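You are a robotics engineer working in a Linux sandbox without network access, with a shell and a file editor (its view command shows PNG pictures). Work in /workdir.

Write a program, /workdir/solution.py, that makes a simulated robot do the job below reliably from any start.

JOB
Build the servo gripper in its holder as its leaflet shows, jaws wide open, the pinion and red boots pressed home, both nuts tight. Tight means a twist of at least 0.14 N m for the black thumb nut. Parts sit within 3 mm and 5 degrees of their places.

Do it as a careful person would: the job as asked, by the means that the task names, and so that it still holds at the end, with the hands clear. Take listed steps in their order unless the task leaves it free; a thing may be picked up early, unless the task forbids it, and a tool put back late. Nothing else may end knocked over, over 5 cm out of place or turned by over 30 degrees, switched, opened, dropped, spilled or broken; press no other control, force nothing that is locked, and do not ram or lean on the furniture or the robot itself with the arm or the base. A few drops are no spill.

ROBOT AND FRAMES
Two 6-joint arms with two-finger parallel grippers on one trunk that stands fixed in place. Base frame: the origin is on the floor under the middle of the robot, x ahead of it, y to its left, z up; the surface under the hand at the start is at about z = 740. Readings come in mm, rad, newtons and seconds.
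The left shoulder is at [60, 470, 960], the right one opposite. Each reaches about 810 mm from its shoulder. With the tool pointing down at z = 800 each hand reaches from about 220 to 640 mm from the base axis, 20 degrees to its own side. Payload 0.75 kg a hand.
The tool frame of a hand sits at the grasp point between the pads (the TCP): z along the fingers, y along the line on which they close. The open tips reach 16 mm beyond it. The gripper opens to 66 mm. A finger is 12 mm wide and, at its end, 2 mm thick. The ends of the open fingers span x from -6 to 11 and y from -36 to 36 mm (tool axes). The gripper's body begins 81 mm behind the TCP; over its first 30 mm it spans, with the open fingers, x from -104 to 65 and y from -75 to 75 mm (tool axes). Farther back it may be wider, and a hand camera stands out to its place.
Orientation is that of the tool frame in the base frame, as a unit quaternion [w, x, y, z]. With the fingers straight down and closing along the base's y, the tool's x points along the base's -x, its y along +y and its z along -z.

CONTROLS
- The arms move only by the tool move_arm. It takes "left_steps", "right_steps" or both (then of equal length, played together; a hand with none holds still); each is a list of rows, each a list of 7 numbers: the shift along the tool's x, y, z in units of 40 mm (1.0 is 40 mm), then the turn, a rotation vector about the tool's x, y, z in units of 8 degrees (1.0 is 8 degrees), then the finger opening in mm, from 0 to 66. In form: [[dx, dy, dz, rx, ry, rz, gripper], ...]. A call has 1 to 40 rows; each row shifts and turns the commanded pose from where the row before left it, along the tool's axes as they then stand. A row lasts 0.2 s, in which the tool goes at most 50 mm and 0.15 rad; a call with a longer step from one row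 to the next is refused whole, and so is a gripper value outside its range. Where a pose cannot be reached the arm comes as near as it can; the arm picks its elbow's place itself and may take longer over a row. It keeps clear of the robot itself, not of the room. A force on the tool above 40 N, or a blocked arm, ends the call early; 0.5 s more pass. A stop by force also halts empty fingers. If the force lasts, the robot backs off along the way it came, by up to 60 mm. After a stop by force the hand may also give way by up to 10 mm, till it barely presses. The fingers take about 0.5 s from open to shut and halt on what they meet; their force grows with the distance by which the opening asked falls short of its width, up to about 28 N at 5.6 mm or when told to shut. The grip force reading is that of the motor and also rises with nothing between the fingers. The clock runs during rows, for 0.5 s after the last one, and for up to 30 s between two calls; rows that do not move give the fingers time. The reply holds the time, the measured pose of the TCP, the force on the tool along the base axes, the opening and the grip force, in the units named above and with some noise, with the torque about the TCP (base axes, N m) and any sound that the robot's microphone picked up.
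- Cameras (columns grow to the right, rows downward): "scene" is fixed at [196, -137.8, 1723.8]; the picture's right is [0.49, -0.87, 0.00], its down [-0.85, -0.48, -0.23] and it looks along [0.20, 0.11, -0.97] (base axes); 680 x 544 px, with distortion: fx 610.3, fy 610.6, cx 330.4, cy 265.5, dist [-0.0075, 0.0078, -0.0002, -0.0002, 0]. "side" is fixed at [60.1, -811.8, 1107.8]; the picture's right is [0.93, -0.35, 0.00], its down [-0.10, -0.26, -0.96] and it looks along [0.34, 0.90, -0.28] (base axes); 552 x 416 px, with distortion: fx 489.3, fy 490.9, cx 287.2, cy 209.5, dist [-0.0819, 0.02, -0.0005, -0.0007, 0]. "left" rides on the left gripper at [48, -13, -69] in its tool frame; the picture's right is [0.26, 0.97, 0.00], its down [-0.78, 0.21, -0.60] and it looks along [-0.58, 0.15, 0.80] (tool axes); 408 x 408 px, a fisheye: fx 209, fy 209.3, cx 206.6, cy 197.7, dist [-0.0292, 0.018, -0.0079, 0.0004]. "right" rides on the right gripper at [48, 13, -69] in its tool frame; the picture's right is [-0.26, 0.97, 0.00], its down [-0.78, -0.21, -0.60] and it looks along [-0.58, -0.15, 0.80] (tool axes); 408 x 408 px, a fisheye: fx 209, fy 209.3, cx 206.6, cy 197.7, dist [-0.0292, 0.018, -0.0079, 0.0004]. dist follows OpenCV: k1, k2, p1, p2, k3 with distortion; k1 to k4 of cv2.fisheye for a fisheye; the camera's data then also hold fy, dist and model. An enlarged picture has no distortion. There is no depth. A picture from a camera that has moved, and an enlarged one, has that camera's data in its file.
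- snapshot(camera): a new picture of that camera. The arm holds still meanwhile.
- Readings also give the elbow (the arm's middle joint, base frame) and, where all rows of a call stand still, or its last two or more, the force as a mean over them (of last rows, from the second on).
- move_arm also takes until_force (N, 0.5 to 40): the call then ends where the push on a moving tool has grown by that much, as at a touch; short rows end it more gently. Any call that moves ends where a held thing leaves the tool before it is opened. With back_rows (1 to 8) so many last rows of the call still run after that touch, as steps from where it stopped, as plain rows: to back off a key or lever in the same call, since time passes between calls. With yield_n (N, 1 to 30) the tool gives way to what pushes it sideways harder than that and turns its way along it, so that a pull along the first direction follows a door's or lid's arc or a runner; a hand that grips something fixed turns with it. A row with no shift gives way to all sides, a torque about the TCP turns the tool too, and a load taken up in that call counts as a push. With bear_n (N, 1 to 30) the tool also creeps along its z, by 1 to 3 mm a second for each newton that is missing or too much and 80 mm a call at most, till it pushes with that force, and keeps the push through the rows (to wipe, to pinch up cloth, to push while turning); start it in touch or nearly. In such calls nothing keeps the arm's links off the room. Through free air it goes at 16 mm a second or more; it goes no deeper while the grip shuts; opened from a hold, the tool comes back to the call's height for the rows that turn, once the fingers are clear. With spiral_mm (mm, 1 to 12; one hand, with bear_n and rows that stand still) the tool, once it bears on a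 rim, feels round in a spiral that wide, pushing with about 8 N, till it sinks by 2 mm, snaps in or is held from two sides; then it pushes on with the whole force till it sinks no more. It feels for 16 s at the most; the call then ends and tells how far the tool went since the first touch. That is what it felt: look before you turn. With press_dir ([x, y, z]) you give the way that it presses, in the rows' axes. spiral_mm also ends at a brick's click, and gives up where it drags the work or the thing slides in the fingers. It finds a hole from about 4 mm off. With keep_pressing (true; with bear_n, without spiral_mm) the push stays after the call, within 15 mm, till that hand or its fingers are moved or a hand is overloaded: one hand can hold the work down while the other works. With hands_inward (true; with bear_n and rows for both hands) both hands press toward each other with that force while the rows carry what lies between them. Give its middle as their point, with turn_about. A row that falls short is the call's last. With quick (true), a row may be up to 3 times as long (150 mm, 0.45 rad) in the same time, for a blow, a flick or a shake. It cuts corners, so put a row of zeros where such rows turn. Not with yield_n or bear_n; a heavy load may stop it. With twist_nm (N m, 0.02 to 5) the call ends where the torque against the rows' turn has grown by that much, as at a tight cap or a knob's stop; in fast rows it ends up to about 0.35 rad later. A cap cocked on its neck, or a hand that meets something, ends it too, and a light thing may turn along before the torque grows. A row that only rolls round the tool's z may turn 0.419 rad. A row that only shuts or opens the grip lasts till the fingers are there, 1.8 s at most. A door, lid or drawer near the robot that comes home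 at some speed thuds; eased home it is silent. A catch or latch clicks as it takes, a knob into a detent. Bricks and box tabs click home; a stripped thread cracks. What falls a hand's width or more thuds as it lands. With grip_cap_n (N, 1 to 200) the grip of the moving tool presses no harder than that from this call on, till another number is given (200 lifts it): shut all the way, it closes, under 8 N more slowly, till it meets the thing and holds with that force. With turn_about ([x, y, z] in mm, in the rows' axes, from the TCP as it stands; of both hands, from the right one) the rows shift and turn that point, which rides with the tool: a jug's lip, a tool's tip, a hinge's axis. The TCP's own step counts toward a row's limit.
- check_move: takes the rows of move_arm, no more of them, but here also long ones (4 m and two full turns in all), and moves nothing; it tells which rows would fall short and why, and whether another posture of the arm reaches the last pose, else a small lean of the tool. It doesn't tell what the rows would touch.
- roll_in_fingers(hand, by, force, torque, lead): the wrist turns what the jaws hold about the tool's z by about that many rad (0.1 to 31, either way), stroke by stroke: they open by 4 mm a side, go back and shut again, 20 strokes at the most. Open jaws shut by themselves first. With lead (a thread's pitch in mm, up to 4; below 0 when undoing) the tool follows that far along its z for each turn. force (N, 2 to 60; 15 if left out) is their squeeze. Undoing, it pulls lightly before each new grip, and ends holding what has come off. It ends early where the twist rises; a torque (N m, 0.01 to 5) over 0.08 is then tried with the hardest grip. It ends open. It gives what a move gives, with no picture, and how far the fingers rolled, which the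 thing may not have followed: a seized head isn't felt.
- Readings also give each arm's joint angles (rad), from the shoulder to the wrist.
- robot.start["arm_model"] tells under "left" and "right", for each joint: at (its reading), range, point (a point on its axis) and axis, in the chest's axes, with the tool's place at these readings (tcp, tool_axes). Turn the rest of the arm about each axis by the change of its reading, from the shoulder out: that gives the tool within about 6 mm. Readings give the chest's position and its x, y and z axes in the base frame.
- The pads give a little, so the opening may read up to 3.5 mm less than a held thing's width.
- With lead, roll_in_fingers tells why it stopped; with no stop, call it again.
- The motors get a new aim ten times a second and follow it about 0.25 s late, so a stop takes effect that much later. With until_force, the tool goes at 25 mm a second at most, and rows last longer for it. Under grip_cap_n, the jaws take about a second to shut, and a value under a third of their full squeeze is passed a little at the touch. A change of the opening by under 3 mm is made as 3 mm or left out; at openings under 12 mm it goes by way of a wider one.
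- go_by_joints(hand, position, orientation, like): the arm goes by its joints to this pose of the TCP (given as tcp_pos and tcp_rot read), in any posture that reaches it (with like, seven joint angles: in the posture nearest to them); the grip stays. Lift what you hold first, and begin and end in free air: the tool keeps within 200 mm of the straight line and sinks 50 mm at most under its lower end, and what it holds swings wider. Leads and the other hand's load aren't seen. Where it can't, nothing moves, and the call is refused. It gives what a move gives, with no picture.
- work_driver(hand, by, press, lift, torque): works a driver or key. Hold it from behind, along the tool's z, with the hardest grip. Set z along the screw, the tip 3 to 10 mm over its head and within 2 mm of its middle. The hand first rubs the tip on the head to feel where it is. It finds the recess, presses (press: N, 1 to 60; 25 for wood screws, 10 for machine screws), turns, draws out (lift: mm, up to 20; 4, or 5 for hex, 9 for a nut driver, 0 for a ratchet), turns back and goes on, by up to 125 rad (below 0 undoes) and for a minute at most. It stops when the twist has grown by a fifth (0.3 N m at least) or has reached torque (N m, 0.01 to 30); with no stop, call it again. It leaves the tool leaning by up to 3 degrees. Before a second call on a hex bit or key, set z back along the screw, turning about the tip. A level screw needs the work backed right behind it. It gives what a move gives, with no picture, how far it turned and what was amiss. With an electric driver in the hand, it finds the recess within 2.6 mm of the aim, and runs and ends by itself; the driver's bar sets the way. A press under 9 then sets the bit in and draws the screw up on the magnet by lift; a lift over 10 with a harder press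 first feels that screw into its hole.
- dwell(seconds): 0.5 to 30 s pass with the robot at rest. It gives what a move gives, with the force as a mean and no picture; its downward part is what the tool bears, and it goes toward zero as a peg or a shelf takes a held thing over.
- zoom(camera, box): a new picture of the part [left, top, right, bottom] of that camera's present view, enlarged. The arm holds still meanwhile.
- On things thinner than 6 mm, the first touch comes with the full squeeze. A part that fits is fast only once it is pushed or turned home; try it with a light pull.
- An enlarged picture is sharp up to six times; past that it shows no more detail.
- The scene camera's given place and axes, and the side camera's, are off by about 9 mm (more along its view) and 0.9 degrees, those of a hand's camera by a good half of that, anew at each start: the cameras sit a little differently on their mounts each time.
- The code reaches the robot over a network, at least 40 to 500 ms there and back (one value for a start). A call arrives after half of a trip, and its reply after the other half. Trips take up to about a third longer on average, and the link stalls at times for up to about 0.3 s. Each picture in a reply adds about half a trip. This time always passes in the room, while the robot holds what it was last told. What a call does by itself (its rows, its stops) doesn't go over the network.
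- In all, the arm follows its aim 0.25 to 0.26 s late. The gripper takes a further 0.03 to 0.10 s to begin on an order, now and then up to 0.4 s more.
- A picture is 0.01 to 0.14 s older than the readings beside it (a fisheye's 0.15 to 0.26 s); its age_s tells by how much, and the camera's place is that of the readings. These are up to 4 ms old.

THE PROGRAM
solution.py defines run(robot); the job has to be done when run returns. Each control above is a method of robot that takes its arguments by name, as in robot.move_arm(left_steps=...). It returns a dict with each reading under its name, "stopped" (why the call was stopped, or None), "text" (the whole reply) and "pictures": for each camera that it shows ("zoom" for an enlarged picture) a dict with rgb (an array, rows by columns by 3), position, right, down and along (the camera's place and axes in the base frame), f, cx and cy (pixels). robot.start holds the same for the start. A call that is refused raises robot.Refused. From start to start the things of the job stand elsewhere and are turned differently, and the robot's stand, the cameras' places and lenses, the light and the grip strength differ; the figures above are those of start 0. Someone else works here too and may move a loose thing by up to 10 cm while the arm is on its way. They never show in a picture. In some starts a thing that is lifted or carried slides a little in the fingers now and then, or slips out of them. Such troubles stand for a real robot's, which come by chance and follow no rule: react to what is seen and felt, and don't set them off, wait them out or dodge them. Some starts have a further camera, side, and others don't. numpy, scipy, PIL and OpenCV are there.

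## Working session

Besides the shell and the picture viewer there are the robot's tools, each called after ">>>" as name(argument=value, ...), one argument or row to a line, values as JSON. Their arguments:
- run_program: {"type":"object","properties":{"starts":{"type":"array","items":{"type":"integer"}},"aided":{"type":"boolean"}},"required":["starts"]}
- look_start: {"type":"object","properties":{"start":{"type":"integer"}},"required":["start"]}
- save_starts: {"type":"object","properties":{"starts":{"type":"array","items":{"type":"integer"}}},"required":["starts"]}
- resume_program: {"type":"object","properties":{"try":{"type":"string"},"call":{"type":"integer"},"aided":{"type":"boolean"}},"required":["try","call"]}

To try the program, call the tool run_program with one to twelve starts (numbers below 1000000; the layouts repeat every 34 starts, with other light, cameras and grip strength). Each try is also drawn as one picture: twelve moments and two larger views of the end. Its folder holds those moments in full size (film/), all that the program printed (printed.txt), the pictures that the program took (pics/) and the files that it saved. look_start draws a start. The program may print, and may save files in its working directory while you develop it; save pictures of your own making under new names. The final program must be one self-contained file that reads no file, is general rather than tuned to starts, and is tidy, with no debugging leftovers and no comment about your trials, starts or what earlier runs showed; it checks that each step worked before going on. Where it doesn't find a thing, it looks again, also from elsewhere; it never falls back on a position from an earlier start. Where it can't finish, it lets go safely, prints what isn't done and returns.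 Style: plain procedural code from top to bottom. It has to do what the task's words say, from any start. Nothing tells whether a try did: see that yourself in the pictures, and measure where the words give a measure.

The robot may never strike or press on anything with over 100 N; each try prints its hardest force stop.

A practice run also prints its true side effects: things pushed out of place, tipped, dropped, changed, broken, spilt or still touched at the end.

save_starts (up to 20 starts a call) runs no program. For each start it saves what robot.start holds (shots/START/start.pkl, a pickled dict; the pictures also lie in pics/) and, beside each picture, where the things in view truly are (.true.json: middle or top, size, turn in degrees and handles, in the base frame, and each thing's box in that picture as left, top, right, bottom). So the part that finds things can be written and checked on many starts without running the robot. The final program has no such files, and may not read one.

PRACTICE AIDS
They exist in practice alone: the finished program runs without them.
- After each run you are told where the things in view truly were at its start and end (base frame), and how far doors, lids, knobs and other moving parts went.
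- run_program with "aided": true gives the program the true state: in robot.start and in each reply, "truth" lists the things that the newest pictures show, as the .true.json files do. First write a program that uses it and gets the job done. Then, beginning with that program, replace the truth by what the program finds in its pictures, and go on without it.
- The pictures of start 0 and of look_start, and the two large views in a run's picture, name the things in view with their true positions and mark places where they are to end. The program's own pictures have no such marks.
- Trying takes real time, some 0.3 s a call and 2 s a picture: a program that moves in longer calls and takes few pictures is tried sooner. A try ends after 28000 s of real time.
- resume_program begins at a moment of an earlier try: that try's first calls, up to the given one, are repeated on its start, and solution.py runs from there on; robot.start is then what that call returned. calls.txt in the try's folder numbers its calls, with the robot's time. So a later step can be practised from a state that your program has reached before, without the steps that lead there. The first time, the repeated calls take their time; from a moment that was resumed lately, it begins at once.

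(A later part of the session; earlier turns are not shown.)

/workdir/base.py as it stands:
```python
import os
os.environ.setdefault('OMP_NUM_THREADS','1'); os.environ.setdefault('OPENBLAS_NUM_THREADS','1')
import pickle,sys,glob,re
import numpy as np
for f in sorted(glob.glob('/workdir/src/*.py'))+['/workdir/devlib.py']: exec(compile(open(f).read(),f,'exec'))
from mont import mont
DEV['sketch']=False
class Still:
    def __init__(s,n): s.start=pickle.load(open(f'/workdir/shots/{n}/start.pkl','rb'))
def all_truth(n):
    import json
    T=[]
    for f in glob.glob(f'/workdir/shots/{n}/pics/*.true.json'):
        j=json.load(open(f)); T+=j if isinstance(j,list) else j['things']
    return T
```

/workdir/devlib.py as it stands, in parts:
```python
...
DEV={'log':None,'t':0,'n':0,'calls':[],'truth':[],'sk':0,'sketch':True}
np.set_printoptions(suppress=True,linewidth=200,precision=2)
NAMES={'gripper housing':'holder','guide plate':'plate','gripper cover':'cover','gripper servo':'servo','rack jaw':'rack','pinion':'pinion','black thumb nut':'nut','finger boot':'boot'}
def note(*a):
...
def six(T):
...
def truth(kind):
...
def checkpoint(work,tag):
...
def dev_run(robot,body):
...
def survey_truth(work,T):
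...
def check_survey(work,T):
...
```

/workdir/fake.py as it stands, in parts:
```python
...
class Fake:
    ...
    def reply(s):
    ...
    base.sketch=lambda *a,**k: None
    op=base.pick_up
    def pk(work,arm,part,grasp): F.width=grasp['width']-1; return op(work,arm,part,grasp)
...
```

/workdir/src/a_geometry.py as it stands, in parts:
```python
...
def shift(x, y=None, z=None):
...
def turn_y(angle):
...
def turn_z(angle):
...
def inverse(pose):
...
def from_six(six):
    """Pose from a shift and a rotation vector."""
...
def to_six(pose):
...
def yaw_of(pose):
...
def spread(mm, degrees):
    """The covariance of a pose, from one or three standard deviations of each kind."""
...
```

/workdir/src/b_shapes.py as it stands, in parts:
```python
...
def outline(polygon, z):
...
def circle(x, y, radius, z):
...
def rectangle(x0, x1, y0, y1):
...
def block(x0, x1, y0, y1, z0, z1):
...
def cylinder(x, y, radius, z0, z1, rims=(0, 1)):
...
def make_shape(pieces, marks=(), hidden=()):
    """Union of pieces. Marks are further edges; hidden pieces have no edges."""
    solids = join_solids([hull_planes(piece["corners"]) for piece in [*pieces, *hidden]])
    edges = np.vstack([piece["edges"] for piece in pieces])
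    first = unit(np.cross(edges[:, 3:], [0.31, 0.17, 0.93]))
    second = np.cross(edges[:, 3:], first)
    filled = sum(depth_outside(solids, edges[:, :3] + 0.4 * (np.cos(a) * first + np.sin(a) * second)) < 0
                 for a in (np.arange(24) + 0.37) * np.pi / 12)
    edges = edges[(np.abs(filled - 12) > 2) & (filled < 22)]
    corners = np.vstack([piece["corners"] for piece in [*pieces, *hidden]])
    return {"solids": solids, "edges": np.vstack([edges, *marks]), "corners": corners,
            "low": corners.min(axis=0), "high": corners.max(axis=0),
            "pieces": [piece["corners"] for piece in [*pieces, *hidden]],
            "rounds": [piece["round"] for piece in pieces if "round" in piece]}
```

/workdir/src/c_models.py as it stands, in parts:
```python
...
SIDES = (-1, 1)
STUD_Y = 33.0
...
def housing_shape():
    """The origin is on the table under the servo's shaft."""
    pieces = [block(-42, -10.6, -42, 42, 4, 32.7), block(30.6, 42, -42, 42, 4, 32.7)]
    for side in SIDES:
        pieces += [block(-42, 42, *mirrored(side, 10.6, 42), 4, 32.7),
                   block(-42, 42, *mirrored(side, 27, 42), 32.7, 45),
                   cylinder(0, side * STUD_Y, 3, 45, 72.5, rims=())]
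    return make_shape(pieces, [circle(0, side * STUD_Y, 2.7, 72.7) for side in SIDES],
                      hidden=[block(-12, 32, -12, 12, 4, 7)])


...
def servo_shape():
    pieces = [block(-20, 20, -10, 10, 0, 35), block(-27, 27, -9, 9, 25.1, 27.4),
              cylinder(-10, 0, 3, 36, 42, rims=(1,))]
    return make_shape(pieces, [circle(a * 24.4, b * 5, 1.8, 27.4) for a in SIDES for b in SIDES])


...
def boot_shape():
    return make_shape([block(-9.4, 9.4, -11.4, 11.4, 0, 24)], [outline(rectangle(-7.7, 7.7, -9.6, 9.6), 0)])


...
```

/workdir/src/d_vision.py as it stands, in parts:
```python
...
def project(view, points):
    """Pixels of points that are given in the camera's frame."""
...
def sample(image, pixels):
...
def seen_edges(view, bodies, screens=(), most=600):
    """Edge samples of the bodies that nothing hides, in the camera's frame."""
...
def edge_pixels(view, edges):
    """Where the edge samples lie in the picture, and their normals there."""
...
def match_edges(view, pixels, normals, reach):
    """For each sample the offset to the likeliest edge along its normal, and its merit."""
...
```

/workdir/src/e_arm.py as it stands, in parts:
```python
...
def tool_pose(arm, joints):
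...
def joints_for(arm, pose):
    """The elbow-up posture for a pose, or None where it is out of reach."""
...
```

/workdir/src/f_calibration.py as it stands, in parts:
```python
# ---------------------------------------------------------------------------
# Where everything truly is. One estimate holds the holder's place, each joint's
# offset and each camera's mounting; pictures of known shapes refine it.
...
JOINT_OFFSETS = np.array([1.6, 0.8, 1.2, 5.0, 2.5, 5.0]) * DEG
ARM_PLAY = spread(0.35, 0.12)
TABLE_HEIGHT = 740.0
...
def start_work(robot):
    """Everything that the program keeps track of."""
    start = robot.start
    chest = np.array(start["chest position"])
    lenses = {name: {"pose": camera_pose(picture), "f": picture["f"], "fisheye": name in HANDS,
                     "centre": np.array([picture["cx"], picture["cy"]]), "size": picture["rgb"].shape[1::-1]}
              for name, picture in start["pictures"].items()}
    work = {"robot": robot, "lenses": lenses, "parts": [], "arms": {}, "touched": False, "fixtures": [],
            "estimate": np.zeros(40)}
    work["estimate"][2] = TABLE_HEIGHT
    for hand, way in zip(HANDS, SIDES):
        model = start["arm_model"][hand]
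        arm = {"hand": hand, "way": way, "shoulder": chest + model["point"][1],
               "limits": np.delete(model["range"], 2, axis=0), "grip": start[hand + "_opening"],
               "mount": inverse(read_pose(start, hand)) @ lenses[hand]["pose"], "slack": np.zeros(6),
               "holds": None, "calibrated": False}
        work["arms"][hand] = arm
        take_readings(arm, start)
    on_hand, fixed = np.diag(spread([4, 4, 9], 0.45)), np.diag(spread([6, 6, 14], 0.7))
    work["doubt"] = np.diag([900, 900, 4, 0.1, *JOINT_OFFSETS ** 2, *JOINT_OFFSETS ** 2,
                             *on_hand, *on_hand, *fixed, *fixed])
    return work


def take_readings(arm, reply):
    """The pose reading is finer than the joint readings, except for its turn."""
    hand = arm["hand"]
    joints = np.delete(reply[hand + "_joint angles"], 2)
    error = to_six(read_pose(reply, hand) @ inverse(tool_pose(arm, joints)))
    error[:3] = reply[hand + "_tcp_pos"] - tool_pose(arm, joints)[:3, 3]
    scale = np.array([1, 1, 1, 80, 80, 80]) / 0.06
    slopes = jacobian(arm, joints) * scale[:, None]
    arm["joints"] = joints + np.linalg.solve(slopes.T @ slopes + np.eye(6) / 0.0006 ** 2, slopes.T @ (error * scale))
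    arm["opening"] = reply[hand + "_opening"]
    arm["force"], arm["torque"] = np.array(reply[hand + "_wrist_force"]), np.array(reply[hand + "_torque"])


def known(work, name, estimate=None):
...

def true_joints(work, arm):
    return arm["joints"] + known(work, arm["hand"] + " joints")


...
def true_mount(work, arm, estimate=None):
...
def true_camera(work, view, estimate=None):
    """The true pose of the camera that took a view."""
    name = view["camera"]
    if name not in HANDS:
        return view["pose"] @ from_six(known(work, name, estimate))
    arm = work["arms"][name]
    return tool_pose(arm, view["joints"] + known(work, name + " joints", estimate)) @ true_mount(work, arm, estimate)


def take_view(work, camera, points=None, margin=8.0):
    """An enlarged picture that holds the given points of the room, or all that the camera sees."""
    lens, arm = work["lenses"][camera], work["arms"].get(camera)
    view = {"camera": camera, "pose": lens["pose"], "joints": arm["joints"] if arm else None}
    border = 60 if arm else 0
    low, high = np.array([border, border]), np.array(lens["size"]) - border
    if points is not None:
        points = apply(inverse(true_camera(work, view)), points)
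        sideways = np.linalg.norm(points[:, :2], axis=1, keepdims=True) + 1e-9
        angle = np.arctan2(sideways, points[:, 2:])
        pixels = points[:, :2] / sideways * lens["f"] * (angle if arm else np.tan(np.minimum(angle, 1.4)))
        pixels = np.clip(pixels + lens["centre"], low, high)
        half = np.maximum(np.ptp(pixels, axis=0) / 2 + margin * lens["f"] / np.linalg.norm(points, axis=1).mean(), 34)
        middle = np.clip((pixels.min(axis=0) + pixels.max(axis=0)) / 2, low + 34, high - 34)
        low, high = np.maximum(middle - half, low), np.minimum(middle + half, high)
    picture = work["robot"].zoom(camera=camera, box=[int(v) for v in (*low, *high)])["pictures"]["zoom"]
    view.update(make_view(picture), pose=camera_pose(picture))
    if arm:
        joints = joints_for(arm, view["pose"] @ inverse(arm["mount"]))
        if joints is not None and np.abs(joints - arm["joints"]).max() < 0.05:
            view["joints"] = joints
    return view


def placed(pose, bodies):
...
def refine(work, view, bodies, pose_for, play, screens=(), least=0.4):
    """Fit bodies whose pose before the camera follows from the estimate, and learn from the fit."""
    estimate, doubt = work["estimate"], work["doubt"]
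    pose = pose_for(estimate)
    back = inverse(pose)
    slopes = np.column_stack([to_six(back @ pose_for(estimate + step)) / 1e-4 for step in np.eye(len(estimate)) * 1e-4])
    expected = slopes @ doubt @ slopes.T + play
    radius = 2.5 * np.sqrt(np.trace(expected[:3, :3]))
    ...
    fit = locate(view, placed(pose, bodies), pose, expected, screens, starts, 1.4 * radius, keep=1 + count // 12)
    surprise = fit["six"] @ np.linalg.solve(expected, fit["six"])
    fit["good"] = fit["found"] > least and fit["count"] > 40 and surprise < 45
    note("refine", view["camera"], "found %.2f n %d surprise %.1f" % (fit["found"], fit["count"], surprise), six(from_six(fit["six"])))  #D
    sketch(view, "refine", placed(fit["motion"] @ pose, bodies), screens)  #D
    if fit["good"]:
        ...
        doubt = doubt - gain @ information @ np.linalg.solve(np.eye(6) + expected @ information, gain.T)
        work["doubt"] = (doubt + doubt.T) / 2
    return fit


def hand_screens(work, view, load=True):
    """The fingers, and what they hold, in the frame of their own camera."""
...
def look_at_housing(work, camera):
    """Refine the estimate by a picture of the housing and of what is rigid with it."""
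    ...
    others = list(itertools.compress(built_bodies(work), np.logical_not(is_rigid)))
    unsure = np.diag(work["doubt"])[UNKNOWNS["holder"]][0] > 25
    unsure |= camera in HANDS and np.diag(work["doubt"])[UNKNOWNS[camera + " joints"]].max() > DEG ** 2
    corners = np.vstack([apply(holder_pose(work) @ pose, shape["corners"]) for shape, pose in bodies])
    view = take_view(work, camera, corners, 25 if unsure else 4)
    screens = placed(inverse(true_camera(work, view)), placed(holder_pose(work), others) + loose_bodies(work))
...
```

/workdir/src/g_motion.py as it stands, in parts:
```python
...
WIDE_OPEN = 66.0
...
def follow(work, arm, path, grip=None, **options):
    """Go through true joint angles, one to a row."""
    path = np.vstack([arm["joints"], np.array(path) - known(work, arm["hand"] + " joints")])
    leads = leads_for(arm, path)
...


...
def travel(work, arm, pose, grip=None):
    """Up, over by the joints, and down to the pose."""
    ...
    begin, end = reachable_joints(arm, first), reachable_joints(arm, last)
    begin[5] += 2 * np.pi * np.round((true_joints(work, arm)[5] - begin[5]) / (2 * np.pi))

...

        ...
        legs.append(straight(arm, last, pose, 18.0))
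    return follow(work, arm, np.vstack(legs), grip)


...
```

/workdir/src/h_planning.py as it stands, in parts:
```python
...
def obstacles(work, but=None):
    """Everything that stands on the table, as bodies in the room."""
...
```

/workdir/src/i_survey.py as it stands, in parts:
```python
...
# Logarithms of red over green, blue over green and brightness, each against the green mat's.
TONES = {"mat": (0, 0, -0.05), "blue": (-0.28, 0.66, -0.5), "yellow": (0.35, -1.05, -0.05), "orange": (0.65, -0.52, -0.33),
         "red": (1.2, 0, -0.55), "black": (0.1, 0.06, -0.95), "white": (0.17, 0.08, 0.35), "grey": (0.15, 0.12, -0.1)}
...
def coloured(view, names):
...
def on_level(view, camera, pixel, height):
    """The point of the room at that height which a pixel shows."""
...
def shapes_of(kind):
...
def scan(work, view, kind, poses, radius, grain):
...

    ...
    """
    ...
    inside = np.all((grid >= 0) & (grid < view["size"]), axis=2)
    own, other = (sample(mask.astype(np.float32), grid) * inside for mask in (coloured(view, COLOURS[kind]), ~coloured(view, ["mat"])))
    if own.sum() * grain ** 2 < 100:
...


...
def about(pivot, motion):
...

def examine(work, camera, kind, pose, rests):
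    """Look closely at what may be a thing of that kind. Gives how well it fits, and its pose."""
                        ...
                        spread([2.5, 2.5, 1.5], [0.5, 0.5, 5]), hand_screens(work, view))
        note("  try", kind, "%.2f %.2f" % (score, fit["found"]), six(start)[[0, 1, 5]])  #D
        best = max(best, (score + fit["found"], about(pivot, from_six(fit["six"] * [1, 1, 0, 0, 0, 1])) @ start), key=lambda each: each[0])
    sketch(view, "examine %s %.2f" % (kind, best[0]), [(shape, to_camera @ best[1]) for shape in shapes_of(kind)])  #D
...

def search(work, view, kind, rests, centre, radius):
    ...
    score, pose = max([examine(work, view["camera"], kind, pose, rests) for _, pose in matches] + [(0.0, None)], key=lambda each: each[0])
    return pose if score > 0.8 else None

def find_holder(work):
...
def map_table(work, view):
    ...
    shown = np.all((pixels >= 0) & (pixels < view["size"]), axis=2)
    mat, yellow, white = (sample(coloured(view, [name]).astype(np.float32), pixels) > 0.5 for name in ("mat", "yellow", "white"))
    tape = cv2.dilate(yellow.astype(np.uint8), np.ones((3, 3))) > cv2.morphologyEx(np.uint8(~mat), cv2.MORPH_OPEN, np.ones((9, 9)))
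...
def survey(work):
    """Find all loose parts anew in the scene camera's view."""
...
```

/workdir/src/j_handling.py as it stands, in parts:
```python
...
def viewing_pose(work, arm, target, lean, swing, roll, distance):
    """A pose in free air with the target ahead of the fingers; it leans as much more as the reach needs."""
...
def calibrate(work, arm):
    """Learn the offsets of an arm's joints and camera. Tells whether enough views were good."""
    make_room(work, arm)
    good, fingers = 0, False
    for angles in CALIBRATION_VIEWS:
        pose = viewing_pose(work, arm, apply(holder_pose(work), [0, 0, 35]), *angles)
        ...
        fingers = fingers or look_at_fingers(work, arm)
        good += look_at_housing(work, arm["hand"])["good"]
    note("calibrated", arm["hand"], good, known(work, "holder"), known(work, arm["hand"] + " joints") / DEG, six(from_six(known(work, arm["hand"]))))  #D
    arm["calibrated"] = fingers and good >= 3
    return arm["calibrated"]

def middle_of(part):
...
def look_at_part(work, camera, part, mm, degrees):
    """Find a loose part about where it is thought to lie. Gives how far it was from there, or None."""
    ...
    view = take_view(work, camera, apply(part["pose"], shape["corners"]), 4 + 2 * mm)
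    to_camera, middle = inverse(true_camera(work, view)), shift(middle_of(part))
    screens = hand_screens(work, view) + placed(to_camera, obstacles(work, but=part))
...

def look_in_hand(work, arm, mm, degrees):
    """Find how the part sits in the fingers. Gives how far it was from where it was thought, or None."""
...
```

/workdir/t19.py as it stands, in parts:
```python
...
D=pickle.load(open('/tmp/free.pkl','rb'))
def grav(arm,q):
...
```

```bash
cd /workdir; cat > t23.py <<'EOF'
from t19 import *
def chain(arm,q,P,m):
    way=arm['way']; g=grav(arm,m['q']); q=q.copy()
    for j in range(6):
        q[j]+=P.get(('gain',j),0)*m['q'][j]+P.get(('sag',j),0)*g[j]+P.get(('back',j),0)*np.tanh(g[j]/.02)+P.get(('hyst',j),0)*m['dir'][j]+P.get(('sin',j),0)*np.sin(m['q'][j])+P.get(('cos',j),0)*np.cos(m['q'][j])+P.get(('sin2',j),0)*np.sin(2*m['q'][j])+P.get(('cos2',j),0)*np.cos(2*m['q'][j])
        for i in range(6): q[j]+=P.get(('cpl',j,i),0)*m['q'][i]
    E=lambda j: from_six(np.array([P.get(('geo',j,k),0)*(300 if k<3 else 1) for k in range(6)])) if any(k[:2]==('geo',j) for k in P) else np.eye(4)
    return shift(arm['shoulder'])@E(0)@turn_z(way*q[0])@E(1)@turn_y(q[1]+ELBOW_BEND)@shift(0,0,UPPER_ARM)@E(2)@turn_y(q[2]-ELBOW_BEND)@E(3)@shift(0,0,FOREARM)@turn_z(way*q[3])@E(4)@turn_y(q[4])@E(5)@turn_z(way*q[5])@shift(0,0,HAND_LENGTH)
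KEYS=[(n,j) for n in('gain','sag','back','hyst','sin','cos','sin2','cos2') for j in range(6)]+[('geo',j,k) for j in range(6) for k in range(6)]+[('cpl',j,i) for j in range(6) for i in range(6) if i!=j]
def setup(run,hand):
    d=D[run]; arm=d['arms'][hand]; M=[m for m in d['M'] if m['cam']==hand]
    W=[np.linalg.inv(np.linalg.cholesky(np.linalg.inv(m['info']+1e-6*np.eye(6))+ARM_PLAY)) for m in M]
    def res(x,keys):
        sig=np.concatenate([[50,50,1,.1],JOINT_OFFSETS*2,[4,4,9],[.008]*3,[.05]*len(keys)]); x0=np.zeros(len(sig)); x0[:4]=[500,90,740,d['est'][3]]
        P=dict(zip(keys,x[16:])); H=shift(x[:3])@turn_z(x[3]); mount=arm['mount']@from_six(x[10:16])
        return np.concatenate([w@to_six(inverse(inverse(mount) if m['kind']=='f' else inverse(chain(arm,m['q']+x[4:10],P,m)@mount)@H)@m['seen']) for m,w in zip(M,W)]+[(x-x0)/sig])
    return res,np.concatenate([d['est'][:4],np.zeros(12)])
for run,hand in [('015_start14','right'),('015_start14','left')]:
    res,x=setup(run,hand); keys=[]
    for it in range(5):
        s=least_squares(res,x,args=(keys,),x_scale='jac'); x=s.x; print(run,hand,'%.0f'%(2*s.cost),keys,(x[16:]*1000).round(),x[:3].round(),(x[4:10]/DEG).round(1))
        r=np.append(s.fun,0); J=np.vstack([s.jac,np.zeros(len(x))]); sc=[]
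        for k in KEYS:
            if k in keys: continue
            c=(res(np.append(x,1e-4),keys+[k])-r)/1e-4; c=c-J@np.linalg.lstsq(J,c,rcond=None)[0]; sc.append(((c@r)**2/(c@c),k))
        sc.sort(reverse=True); print('      ',[(round(a),k) for a,k in sc[:5]]); keys.append(sc[0][1]); x=np.append(x,0)
EOF
python3 t23.py
```

```text
015_start14 right 185 [] [] [479. 116. 738.] [-1.7 -0.3 -0.1 10.2 -2.3 -1.6]
       [(62, ('cpl', 4, 0)), (59, ('cpl', 4, 3)), (51, ('geo', 3, 1)), (51, ('geo', 2, 1)), (51, ('geo', 1, 1))]
015_start14 right 124 [('cpl', 4, 0)] [29.] [478. 116. 738.] [-1.6 -0.4  0.1  9.8 -4.  -0.7]
       [(30, ('geo', 0, 4)), (25, ('sag', 3)), (24, ('sin2', 3)), (23, ('cpl', 3, 0)), (22, ('sin', 3))]
015_start14 right 94 [('cpl', 4, 0), ('geo', 0, 4)] [30. 16.] [486. 110. 738.] [-2.5 -1.   0.1  9.6 -4.  -1.5]
       [(19, ('hyst', 5)), (16, ('cpl', 2, 0)), (15, ('cpl', 2, 3)), (13, ('geo', 1, 2)), (13, ('geo', 0, 2))]
015_start14 right 76 [('cpl', 4, 0), ('geo', 0, 4), ('hyst', 5)] [30. 15. -4.] [486. 110. 738.] [-2.4 -1.   0.1  9.6 -4.  -1.4]
       [(13, ('cpl', 2, 0)), (13, ('geo', 1, 2)), (13, ('geo', 0, 2)), (13, ('cpl', 2, 3)), (11, ('geo', 3, 0))]
015_start14 right 63 [('cpl', 4, 0), ('geo', 0, 4), ('hyst', 5), ('cpl', 2, 0)] [25. 28. -3. 22.] [483. 111. 738.] [-2.2 -1.6 -1.   8.9 -3.7 -1.3]
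       [(11, ('geo', 1, 2)), (11, ('geo', 0, 2)), (10, ('geo', 3, 0)), (9, ('cpl', 2, 1)), (8, ('sin2', 4))]
015_start14 left 183 [] [] [485.  95. 741.] [-0.6 -0.  -0.1  1.6  0.5 -2.7]
       [(89, ('back', 3)), (78, ('sin', 3)), (74, ('gain', 3)), (68, ('cpl', 3, 0)), (66, ('sag', 3))]
015_start14 left 95 [('back', 3)] [6.] [483.  97. 741.] [-0.6 -0.5  0.5  1.6  0.5 -2.6]
       [(22, ('hyst', 5)), (13, ('cos2', 3)), (13, ('sin2', 5)), (11, ('cos', 3)), (10, ('cpl', 4, 5))]
015_start14 left 73 [('back', 3), ('hyst', 5)] [ 5. -4.] [483.  97. 741.] [-0.6 -0.5  0.5  1.6  0.5 -2.6]
       [(10, ('cos', 4)), (10, ('cos2', 4)), (10, ('gain', 4)), (10, ('sin', 4)), (10, ('cpl', 4, 2))]
015_start14 left 63 [('back', 3), ('hyst', 5), ('cos', 4)] [ 5. -5.  9.] [484.  96. 740.] [-0.6 -0.3  0.3  1.6  0.1 -2.7]
       [(12, ('cpl', 4, 5)), (10, ('cos2', 3)), (8, ('cos', 3)), (8, ('cpl', 2, 5)), (6, ('cpl', 4, 0))]
015_start14 left 50 [('back', 3), ('hyst', 5), ('cos', 4), ('cpl', 4, 5)] [ 5. -5. 10. -1.] [484.  96. 740.] [-0.6 -0.3  0.3  1.6  0.  -2.6]
       [(6, ('cos2', 3)), (5, ('cpl', 4, 3)), (5, ('cpl', 4, 0)), (5, ('cos', 3)), (4, ('hyst', 2))]
```

```bash
cd /workdir; grep 'try holder' runs/015_start0/log.txt; grep 'nut' runs/015_start3/log.txt | cut -c1-150; python3 - <<'EOF'
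import glob,subprocess,re
fs=[]
for s in(0,1,3,9,14,17):
    z=sorted(glob.glob(f'/workdir/runs/015_start{s}/pics/*_zoom.png')); fs+=z[-2:]
fs+=glob.glob('/workdir/runs/015_start0/dbg/*examine_holder*')[:1]+sorted(glob.glob('/workdir/runs/015_start3/dbg/*examine_nut*'))[:3]+[glob.glob(f'/workdir/runs/015_start{s}/dbg/map*')[0] for s in(0,3)]
subprocess.run(['python3','mont.py','v/a.png','6','250']+fs)
EOF
```

```text
4 6  try holder 0.93 0.48 [504.9 -50.9 90. ]
4 6  try holder 0.93 0.46 [504.9 -50.9 -90. ]
4 6  try holder 0.65 0.14 [514.5 -61.1 0. ]
4 6  try holder 0.65 0.14 [514.5 -61.1 180. ]
4 6  try holder 0.53 0.05 [507.3 -56.8 120. ]
64 128 candidates nut [('0.87', array([453., 78.])), ('0.68', array([590., -196.]))]
65 128  try nut 0.94 0.63 [453.7 76.5 0. ]
66 128  try nut 0.04 0.12 [580. -196.6 0. ]
66 128 candidates nut [('0.68', array([590., -196.]))]
70 128 SURVEY nut [1. -0.4 -0. ] 3.0
70 128 SURVEY nut MISSING
```

View /workdir/v/a.png

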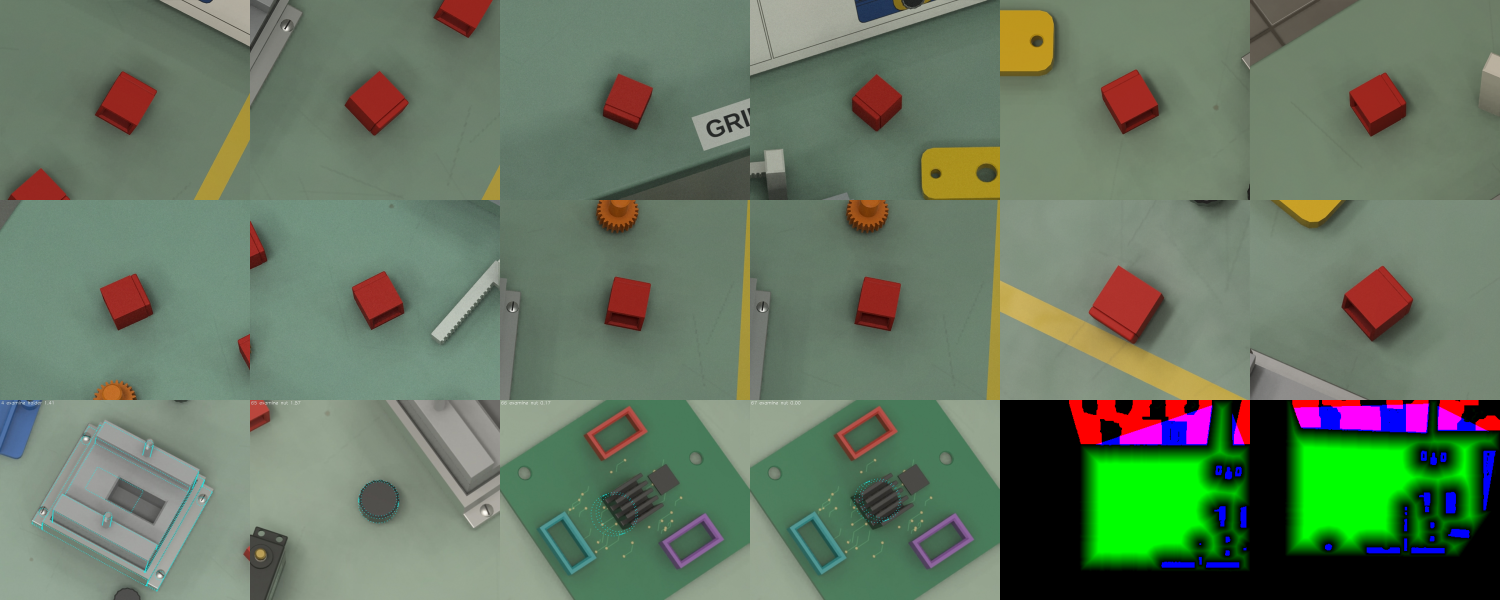

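```bash
cd /workdir; python3 - <<'EOF'
def edit(f,*pairs):
    p='/workdir/'+f; s=open(p).read()
    for a,b in pairs:
        if isinstance(a,tuple): i=s.index(a[0]); j=s.index(a[1],i) if a[1] else len(s); s=s[:i]+b+s[j:]
        else: assert a in s,(f,a); s=s.replace(a,b)
    open(p,'w').write(s)
open('/workdir/ed.py','w').write('''def edit(f,*pairs):
    p='/workdir/'+f; s=open(p).read()
    for a,b in pairs:
        if isinstance(a,tuple): i=s.index(a[0]); j=s.index(a[1],i) if a[1] else len(s); s=s[:i]+b+s[j:]
        else: assert a in s,(f,a); s=s.replace(a,b)
    open(p,'w').write(s)
''')
edit('src/f_calibration.py',
(('# Where everything truly is','ARM_PLAY'),'''# Where everything truly is. One estimate holds the holder's place, each camera's
# mounting and each arm's errors; pictures of known shapes refine it.
# ---------------------------------------------------------------------------

UNKNOWNS = {"holder": slice(0, 4), "scene": slice(4, 10),
            "left": slice(10, 16), "left joints": slice(16, 22), "left play": slice(22, 28), "left base": slice(28, 31),
            "right": slice(31, 37), "right joints": slice(37, 43), "right play": slice(43, 49), "right base": slice(49, 52)}
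JOINT_OFFSETS = np.array([1.6, 0.6, 0.8, 5.0, 2.5, 5.0]) * DEG
JOINT_PLAY = np.array([0.001, 0.0015, 0.002, 0.004, 0.004, 0.004])
'''),
('ARM_PLAY = spread(0.35, 0.12)','ARM_PLAY = spread(0.3, 0.1)'),
('np.zeros(40)','np.zeros(52)'),
('''"shoulder": chest + model["point"][1],
''','''"shoulder": chest + model["point"][1], "base": np.zeros(3),
'''),
('"holds": None, "calibrated": False}','"holds": None, "calibrated": False, "looseness": 2.0, "looked from": np.zeros(6), "joints": np.zeros(6)}'),
('''        take_readings(arm, start)
''','''        take_readings(arm, start)
        arm["slack"] = np.zeros(6)
'''),
(('    on_hand, fixed =','    return work'),'''    of_arm = [*np.diag(spread([4, 4, 9], 0.45)), *JOINT_OFFSETS ** 2, *JOINT_PLAY ** 2, 25, 25, 2]
    work["doubt"] = np.diag([900, 900, 4, 0.1, *np.diag(spread([6, 6, 14], 0.7)), *of_arm, *of_arm])
'''),
('''    error[:3] = reply[hand + "_tcp_pos"] - tool''','''    error[:3] = reply[hand + "_tcp_pos"] + arm["base"] - tool'''),
('''    arm["joints"] = joints + np.linalg.solve(slopes.T @ slopes + np.eye(6) / 0.0006 ** 2, slopes.T @ (error * scale))
''','''    joints = joints + np.linalg.solve(slopes.T @ slopes + np.eye(6) / 0.0006 ** 2, slopes.T @ (error * scale))
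    arm["slack"], arm["joints"] = arm["slack"] + arm["joints"] - joints, joints
'''),
('''def true_joints(work, arm):
    return arm["joints"] + known(work, arm["hand"] + " joints")
''','''def joint_errors(work, arm, estimate=None):
    return known(work, arm["hand"] + " joints", estimate) + known(work, arm["hand"] + " play", estimate)


def true_joints(work, arm):
    return arm["joints"] + joint_errors(work, arm)


def loosen(work, arm, joints):
    """What was learnt about the play in an arm's joints fades as they move to these angles."""
    kept, play = np.exp(-np.linalg.norm(joints - arm["looked from"]) / 0.4), UNKNOWNS[arm["hand"] + " play"]
    work["estimate"][play] *= kept
    work["doubt"][play] *= kept
    work["doubt"][:, play] *= kept
    work["doubt"][play, play] += (1 - kept ** 2) * np.diag(JOINT_PLAY * arm["looseness"]) ** 2
    arm["looked from"] = joints
'''),
('''    return tool_pose(arm, view["joints"] + known(work, name + " joints", estimate)) @ true_mount(work, arm, estimate)''',
'''    tool = tool_pose(arm, view["joints"] + joint_errors(work, arm, estimate))
    return shift(known(work, name + " base", estimate) - arm["base"]) @ tool @ true_mount(work, arm, estimate)'''),
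('''        joints = joints_for(arm, view["pose"] @ inverse(arm["mount"]))
        if joints is not None and np.abs(joints - arm["joints"]).max() < 0.05:
            view["joints"] = joints
''','''        loosen(work, arm, arm["joints"])
'''),
('''    surprise = fit["six"] @ np.linalg.solve(expected, fit["six"])
    fit["good"] = fit["found"] > least and fit["count"] > 40 and surprise < 45
''','''    fit["surprise"], fit["seen"] = fit["six"] @ np.linalg.solve(expected, fit["six"]), fit["motion"] @ pose
    fit["good"] = fit["found"] > least and fit["count"] > 25 and fit["surprise"] < 45
'''),
('(fit["found"], fit["count"], surprise)','(fit["found"], fit["count"], fit["surprise"])'),
('''        work["doubt"] = (doubt + doubt.T) / 2
''','''        work["doubt"] = (doubt + doubt.T) / 2
        for hand, arm in work["arms"].items():
            base = known(work, hand + " base").copy()
            arm.update(shoulder=arm["shoulder"] + base - arm["base"], base=base)
'''),
('''    unsure = np.diag(work["doubt"])[UNKNOWNS["holder"]][0] > 25
    unsure |= camera in HANDS and np.diag(work["doubt"])[UNKNOWNS[camera + " joints"]].max() > DEG ** 2
''','''    unsure = np.diag(work["doubt"])[UNKNOWNS[camera + " joints"]].max() > (1.8 * DEG) ** 2 if camera in HANDS else True
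'''),
('25 if unsure else 4)','25 if unsure else 6)'))
edit('src/g_motion.py',
('np.array(path) - known(work, arm["hand"] + " joints")','np.array(path) - joint_errors(work, arm)'),
('''    begin[5] += 2''','''    loosen(work, arm, end)
    begin[5] += 2'''),
('''    return follow(work, arm, np.vstack(legs), grip)''','''    return follow(work, arm, np.vstack([*legs, legs[-1][-1]]), grip)'''))
edit('src/j_handling.py',
('    good, fingers = 0, False\n','    surprises, fingers = [], False\n'),
('''        good += look_at_housing(work, arm["hand"])["good"]
''','''        fit = look_at_housing(work, arm["hand"])
        surprises += [fit["surprise"]] if fit["good"] else []
'''),
('arm["hand"], good, known','arm["hand"], len(surprises), known(work, arm["hand"] + " base"), known'),
('''    arm["calibrated"] = fingers and good >= 3
''','''    arm["calibrated"] = fingers and len(surprises) >= 4
    if arm["calibrated"]:
        arm["looseness"] = np.clip(arm["looseness"] * np.sqrt(np.mean(surprises[1:]) / 3), 0.7, 5)
    note("looseness", arm["looseness"])  #D
'''),
(('    to_camera, middle = inverse(true_camera(work, view)), shift(middle_of(part))','def look_in_hand'),'''    middle = shift(middle_of(part))
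    screens = hand_screens(work, view) + placed(inverse(true_camera(work, view)), obstacles(work, but=part))
    fit = refine(work, view, [(shape, inverse(middle) @ part["pose"])],
                 lambda estimate: inverse(true_camera(work, view, estimate)) @ middle,
                 spread([mm, mm, 0.8], [0.3, 0.3, degrees]), screens, least=0.35)
    if not fit["good"]:
        return None
    eye = true_camera(work, view)
    moved = on_level(view, eye, project(view, fit["seen"][:3, 3]), middle[2, 3]) - middle[:3, 3]
    angle = yaw_of(eye @ fit["seen"])
    note("part", part["kind"], moved.round(1), "%.1f" % (angle / DEG), "z %.1f" % ((eye @ fit["seen"])[2, 3] - middle[2, 3]))  #D
    part["pose"] = shift(moved) @ about(middle, turn_z(angle)) @ part["pose"]
    return np.linalg.norm(moved) + abs(angle) * 20


'''))
edit('src/b_shapes.py',
('"edges": np.vstack([edges, *marks]), "corners": corners,','"edges": np.vstack([edges, *marks]), "marks": np.vstack([edges[:0], *marks]),\n            "corners": corners,'))
edit('src/c_models.py',
('''    return make_shape(pieces, [circle(0, side * STUD_Y, 2.7, 72.7) for side in SIDES],
                      hidden=[block(-12, 32, -12, 12, 4, 7)])''','''    marks = [circle(0, side * STUD_Y, 2.7, 72.7) for side in SIDES] + [outline(rectangle(-10.6, 30.6, -10.6, 10.6), 32.7)]
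    return make_shape(pieces, marks, hidden=[block(-12, 32, -12, 12, 4, 7)])'''),
('''              cylinder(-10, 0, 3, 36, 42, rims=(1,))]
    return make_shape(pieces, [circle(a * 24.4, b * 5, 1.8, 27.4) for a in SIDES for b in SIDES])''','''              cylinder(-10, 0, 3, 36, 42, rims=())]
    holes = [circle(a * 24.4, b * 5, 1.8, 27.4) for a in SIDES for b in SIDES]
    return make_shape(pieces, holes + [circle(-10, 0, 3, 42)] * 3)'''),
('''    return make_shape([block(-9.4, 9.4, -11.4, 11.4, 0, 24)], [outline(rectangle(-7.7, 7.7, -9.6, 9.6), 0)])''',
'''    mouth, seam = outline(rectangle(-7.7, 7.7, -9.6, 9.6), 0), outline(rectangle(-9.4, 9.4, -11.4, 11.4), 21)
    return make_shape([block(-9.4, 9.4, -11.4, 11.4, 0, 24)], [mouth, seam])'''))
edit('src/i_survey.py',
(('TONES = {','RESTS'),'''TONES = {"mat": (0, 0, 0), "shade": (0, 0, -0.45), "board": (-0.35, -0.12, -0.35), "tape": (0.3, -0.62, 0.05),
         "blue": (-0.28, 0.66, -0.5), "yellow": (0.35, -1.1, -0.05), "orange": (0.65, -0.52, -0.33), "red": (1.2, 0, -0.55),
         "black": (0.08, 0.04, -1.1), "dark": (0.13, 0.1, -0.55), "grey": (0.15, 0.12, -0.1), "white": (0.17, 0.08, 0.35)}
MAT = ["mat", "shade"]
COLOURS = {"holder": ["white", "grey", "dark", "black"], "servo": ["black", "dark"], "plate": ["blue"], "pinion": ["orange"],
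           "rack": ["white", "grey"], "cover": ["yellow", "tape"], "nut": ["black", "dark"], "boot": ["red"]}
'''),
('~coloured(view, ["mat"])','~coloured(view, MAT)'),
('''def examine(work''','''def marks_seen(view, bodies, screens):
    """How much of the marks on the bodies a view shows; that tells their ends apart."""
    edges = seen_edges(view, [(dict(shape, edges=shape["marks"], rounds=[]), pose) for shape, pose in bodies], screens)
    return match_edges(view, *edge_pixels(view, edges), 1.5)[1].mean() if len(edges) > 5 else 0.0


def examine(work'''),
('''        note("  try", kind, "%.2f %.2f" % (score, fit["found"]), six(start)[[0, 1, 5]])  #D
        best = max(best, (score + fit["found"], about''','''        marks = marks_seen(view, [(shape, fit["motion"] @ to_camera @ start) for shape in shapes_of(kind)], hand_screens(work, view))
        note("  try", kind, "%.2f %.2f %.2f" % (score, fit["found"], marks), six(start)[[0, 1, 5]])  #D
        best = max(best, (score + fit["found"] + 0.4 * marks, about'''),
('return pose if score > 0.8 else None','return pose if score > 1.0 else None'),
('''sample(coloured(view, [name]).astype(np.float32), pixels) > 0.5 for name in ("mat", "yellow", "white"))''',
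'''sample(coloured(view, names).astype(np.float32), pixels) > 0.5
                          for names in (MAT, ["yellow", "tape"], ["white"]))'''))
edit('devlib.py',("np.set_printoptions","UNKNOWNS['side']=slice(52,52)\n_known=known\ndef known(work,name,estimate=None): return np.zeros(6) if name=='side' else _known(work,name,estimate)\nnp.set_printoptions"))
EOF
cat > solution.py <<'EOF'
import sys; sys.path.insert(0,'/workdir')
from base import *
import base
def run(robot): dev_run(robot,body)
def body(robot):
    DEV['sketch']=True
    work=start_work(robot)
    work['parts']=[dict(kind=k,state='loose',pose=None) for k,_ in SEATS]
    T=list(robot.start['truth'])
    note('HOLDER',find_holder(work),known(work,'holder'),truth('holder'))
    T+=DEV['truth']
    for a in work['arms'].values(): calibrate(work,a)
    survey(work); check_survey(work,T+DEV['truth'])
    checkpoint(work,'surveyed')
    arm=work['arms']['right']
    for p in work['parts']:
        if p['pose'] is None: continue
        for lean,dist in((10,90),(35,50)):
            pose=viewing_pose(work,arm,middle_of(p),lean,0,0,dist)
            if pose is None: continue
            travel(work,arm,pose,WIDE_OPEN); look_at_part(work,'right',p,3,3)
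    note(known(work,'right base'),known(work,'right joints')/DEG)
EOF
python3 - <<'EOF'
import re
s=open('/workdir/fake.py').read()
s=s.replace("    op=base.pick_up","    base.find_holder=lambda w: survey_truth(dict(w,parts=[]),F.T) or True\n    def sv(w):\n        W=dict(w,parts=[]); survey_truth(W,F.T); w['fixtures']=W['fixtures']; w['mat room']=np.full((300,420),50.)\n        for p in w['parts']:\n            q=[q for q in W['parts'] if q['kind']==p['kind']][0]; W['parts']=[x for x in W['parts'] if x is not q]\n            if p['state']=='loose' and p['pose'] is None: p['pose']=q['pose']\n    base.survey=sv; solution.survey=sv; solution.find_holder=base.find_holder\n    op=base.pick_up")
open('/workdir/fake.py','w').write(s)
EOF
python3 fake.py 14; tail -3 /tmp/fake/log.txt
```

```text
60 84 part boot [0. -0. 0.] 0.0 z 0.0
60 84 [0. 0. 0.] [0. 0. 0. 0. 0. 0.]
60 84 END cpu 1
```

>>> run_program(
  starts=[14,3,0],
  aided=true,
)

```text
start 14: the program ran to its end; ended at 117 s after 84 calls; force stops 0; side effects: none; picture: runs/017_start14/film.png
truly, at the start (base frame, mm): gripper servo middle [360.0, 112.0, 761.0], turned 131.0 degrees; guide plate middle [572.0, 236.0, 746.0], turned -72.0 degrees; gripper cover middle [314.0, -43.0, 744.0], turned -63.0 degrees; rack jaw middle [386.0, 210.0, 765.0], turned 66.0 degrees; rack jaw middle [309.0, 242.0, 765.0], turned -158.0 degrees; pinion middle [593.0, -17.0, 752.0], turned -53.0 degrees; finger boot middle [276.0, 82.0, 749.0], turned 151.0 degrees; black thumb nut middle [403.0, -60.0, 748.0], turned -95.0 degrees; finger boot middle [529.0, -28.0, 749.0], turned 174.0 degrees; black thumb nut middle [304.0, 183.0, 748.0], turned -126.0 degrees; battery middle [286.0, -175.0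, 747.0], turned -93.0 degrees; battery middle [328.0, -175.0, 747.0], turned -86.0 degrees; yellow gear motor middle [405.0, -175.0, 751.0], turned -90.0 degrees; rover wheel middle [406.0, -255.0, 771.0], turned 0.0 degrees; bumper middle [303.0, -285.0, 749.0], turned -96.0 degrees; gripper housing middle [485.0, 95.0, 778.0], turned -90.0 degrees
truly, at the end (base frame, mm): gripper servo middle [360.0, 112.0, 761.0], turned 131.0 degrees; guide plate middle [572.0, 236.0, 746.0], turned -72.0 degrees; gripper cover middle [314.0, -43.0, 744.0], turned -63.0 degrees; rack jaw middle [386.0, 210.0, 765.0], turned 66.0 degrees; rack jaw middle [309.0, 242.0, 765.0], turned -158.0 degrees; pinion middle [593.0, -17.0, 752.0], turned -53.0 degrees; finger boot middle [276.0, 82.0, 749.0], turned 151.0 degrees; black thumb nut middle [403.0, -60.0, 748.0], turned -95.0 degrees; finger boot middle [529.0, -28.0, 749.0], turned 174.0 degrees; black thumb nut middle [304.0, 183.0, 748.0], turned -126.0 degrees; gripper housing middle [485.0, 95.0, 778.0], turned -90.0 degrees; battery middle [286.0, -175.0, 747.0], turned -93.0 degrees; battery middle [328.0, -175.0, 747.0], turned -86.0 degrees; yellow gear motor middle [405.0, -175.0, 751.0], turned -90.0 degrees; rover wheel middle [406.0, -255.0, 771.0], turned 0.0 degrees; bumper middle [303.0, -285.0, 749.0], turned -96.0 degrees

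start 3: the program ran to its end; ended at 115 s after 80 calls; force stops 0; side effects: none; picture: runs/017_start3/film.png
truly, at the start (base frame, mm): gripper servo middle [372.0, 76.0, 761.0], turned -143.0 degrees; guide plate middle [597.0, -35.0, 746.0], turned -62.0 degrees; gripper cover middle [371.0, 242.0, 744.0], turned 56.0 degrees; rack jaw middle [595.0, 208.0, 765.0], turned -149.0 degrees; rack jaw middle [428.0, -77.0, 765.0], turned -157.0 degrees; pinion middle [314.0, -39.0, 752.0], turned -87.0 degrees; finger boot middle [421.0, 164.0, 749.0], turned -95.0 degrees; black thumb nut middle [304.0, 151.0, 748.0], turned -122.0 degrees; finger boot middle [513.0, 234.0, 749.0], turned 177.0 degrees; black thumb nut middle [452.0, 77.0, 748.0], turned 27.0 degrees; battery middle [336.0, -175.0, 747.0], turned -93.0 degrees; battery middle [378.0, -175.0, 747.0], turned -86.0 degrees; yellow gear motor middle [455.0, -175.0, 751.0], turned -90.0 degrees; rover wheel middle [456.0, -255.0, 771.0], turned 0.0 degrees; bumper middle [353.0, -285.0, 749.0], turned -96.0 degrees; gripper housing middle [535.0, 95.0, 778.0], turned -90.0 degrees
truly, at the end (base frame, mm): gripper servo middle [372.0, 76.0, 761.0], turned -143.0 degrees; guide plate middle [597.0, -35.0, 746.0], turned -62.0 degrees; gripper cover middle [371.0, 242.0, 744.0], turned 56.0 degrees; rack jaw middle [595.0, 208.0, 765.0], turned -149.0 degrees; rack jaw middle [428.0, -77.0, 765.0], turned -157.0 degrees; pinion middle [314.0, -39.0, 752.0], turned -87.0 degrees; finger boot middle [421.0, 164.0, 749.0], turned -95.0 degrees; black thumb nut middle [304.0, 151.0, 748.0], turned -122.0 degrees; finger boot middle [513.0, 234.0, 749.0], turned 177.0 degrees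; black thumb nut middle [452.0, 77.0, 748.0], turned 27.0 degrees; gripper housing middle [535.0, 95.0, 778.0], turned -90.0 degrees; battery middle [378.0, -175.0, 747.0], turned -86.0 degrees; yellow gear motor middle [455.0, -175.0, 751.0], turned -90.0 degrees; battery middle [336.0, -175.0, 747.0], turned -93.0 degrees; leaflet middle [790.0, 33.0, 873.0], turned -92.0 degrees; controller deck middle [596.0, -196.0, 750.0], turned -93.0 degrees

start 0: the program ran to its end; ended at 138 s after 79 calls; force stops 0; side effects: none; picture: runs/017_start0/film.png
truly, at the start (base frame, mm): gripper servo middle [381.0, 93.0, 761.0], turned -78.0 degrees; guide plate middle [519.0, 86.0, 746.0], turned 10.0 degrees; gripper cover middle [408.0, -231.0, 744.0], turned 125.0 degrees; rack jaw middle [321.0, -243.0, 765.0], turned -106.0 degrees; rack jaw middle [290.0, 56.0, 765.0], turned -135.0 degrees; pinion middle [393.0, -153.0, 752.0], turned -139.0 degrees; finger boot middle [578.0, -190.0, 749.0], turned 178.0 degrees; black thumb nut middle [414.0, -97.0, 748.0], turned -86.0 degrees; finger boot middle [503.0, -173.0, 749.0], turned 71.0 degrees; black thumb nut middle [594.0, -50.0, 748.0], turned -105.0 degrees; yellow gear motor middle [405.0, -325.0, 751.0], turned -90.0 degrees; battery middle [328.0, -325.0, 747.0], turned -86.0 degrees; battery middle [286.0, -325.0, 747.0], turned -93.0 degrees; rover wheel middle [406.0, -405.0, 771.0], turned 0.0 degrees; gripper housing middle [485.0, -55.0, 778.0], turned -90.0 degrees; bumper middle [303.0, -435.0, 749.0], turned -96.0 degrees
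truly, at the end (base frame, mm): gripper servo middle [381.0, 93.0, 761.0], turned -78.0 degrees; guide plate middle [519.0, 86.0, 746.0], turned 10.0 degrees; gripper cover middle [408.0, -231.0, 744.0], turned 125.0 degrees; rack jaw middle [321.0, -243.0, 765.0], turned -106.0 degrees; rack jaw middle [290.0, 56.0, 765.0], turned -135.0 degrees; pinion middle [393.0, -153.0, 752.0], turned -139.0 degrees; finger boot middle [578.0, -190.0, 749.0], turned 178.0 degrees; black thumb nut middle [414.0, -97.0, 748.0], turned -86.0 degrees; finger boot middle [503.0, -173.0, 749.0], turned 71.0 degrees; black thumb nut middle [594.0, -50.0, 748.0], turned -105.0 degrees; controller deck middle [546.0, -346.0, 750.0], turned -93.0 degrees; gripper housing middle [485.0, -55.0, 778.0], turned -90.0 degrees; yellow gear motor middle [405.0, -325.0, 751.0], turned -90.0 degrees; leaflet middle [741.0, -65.0, 873.0], turned -90.0 degrees; rover wheel middle [406.0, -405.0, 771.0], turned 0.0 degrees; battery middle [328.0, -325.0, 747.0], turned -86.0 degrees
```

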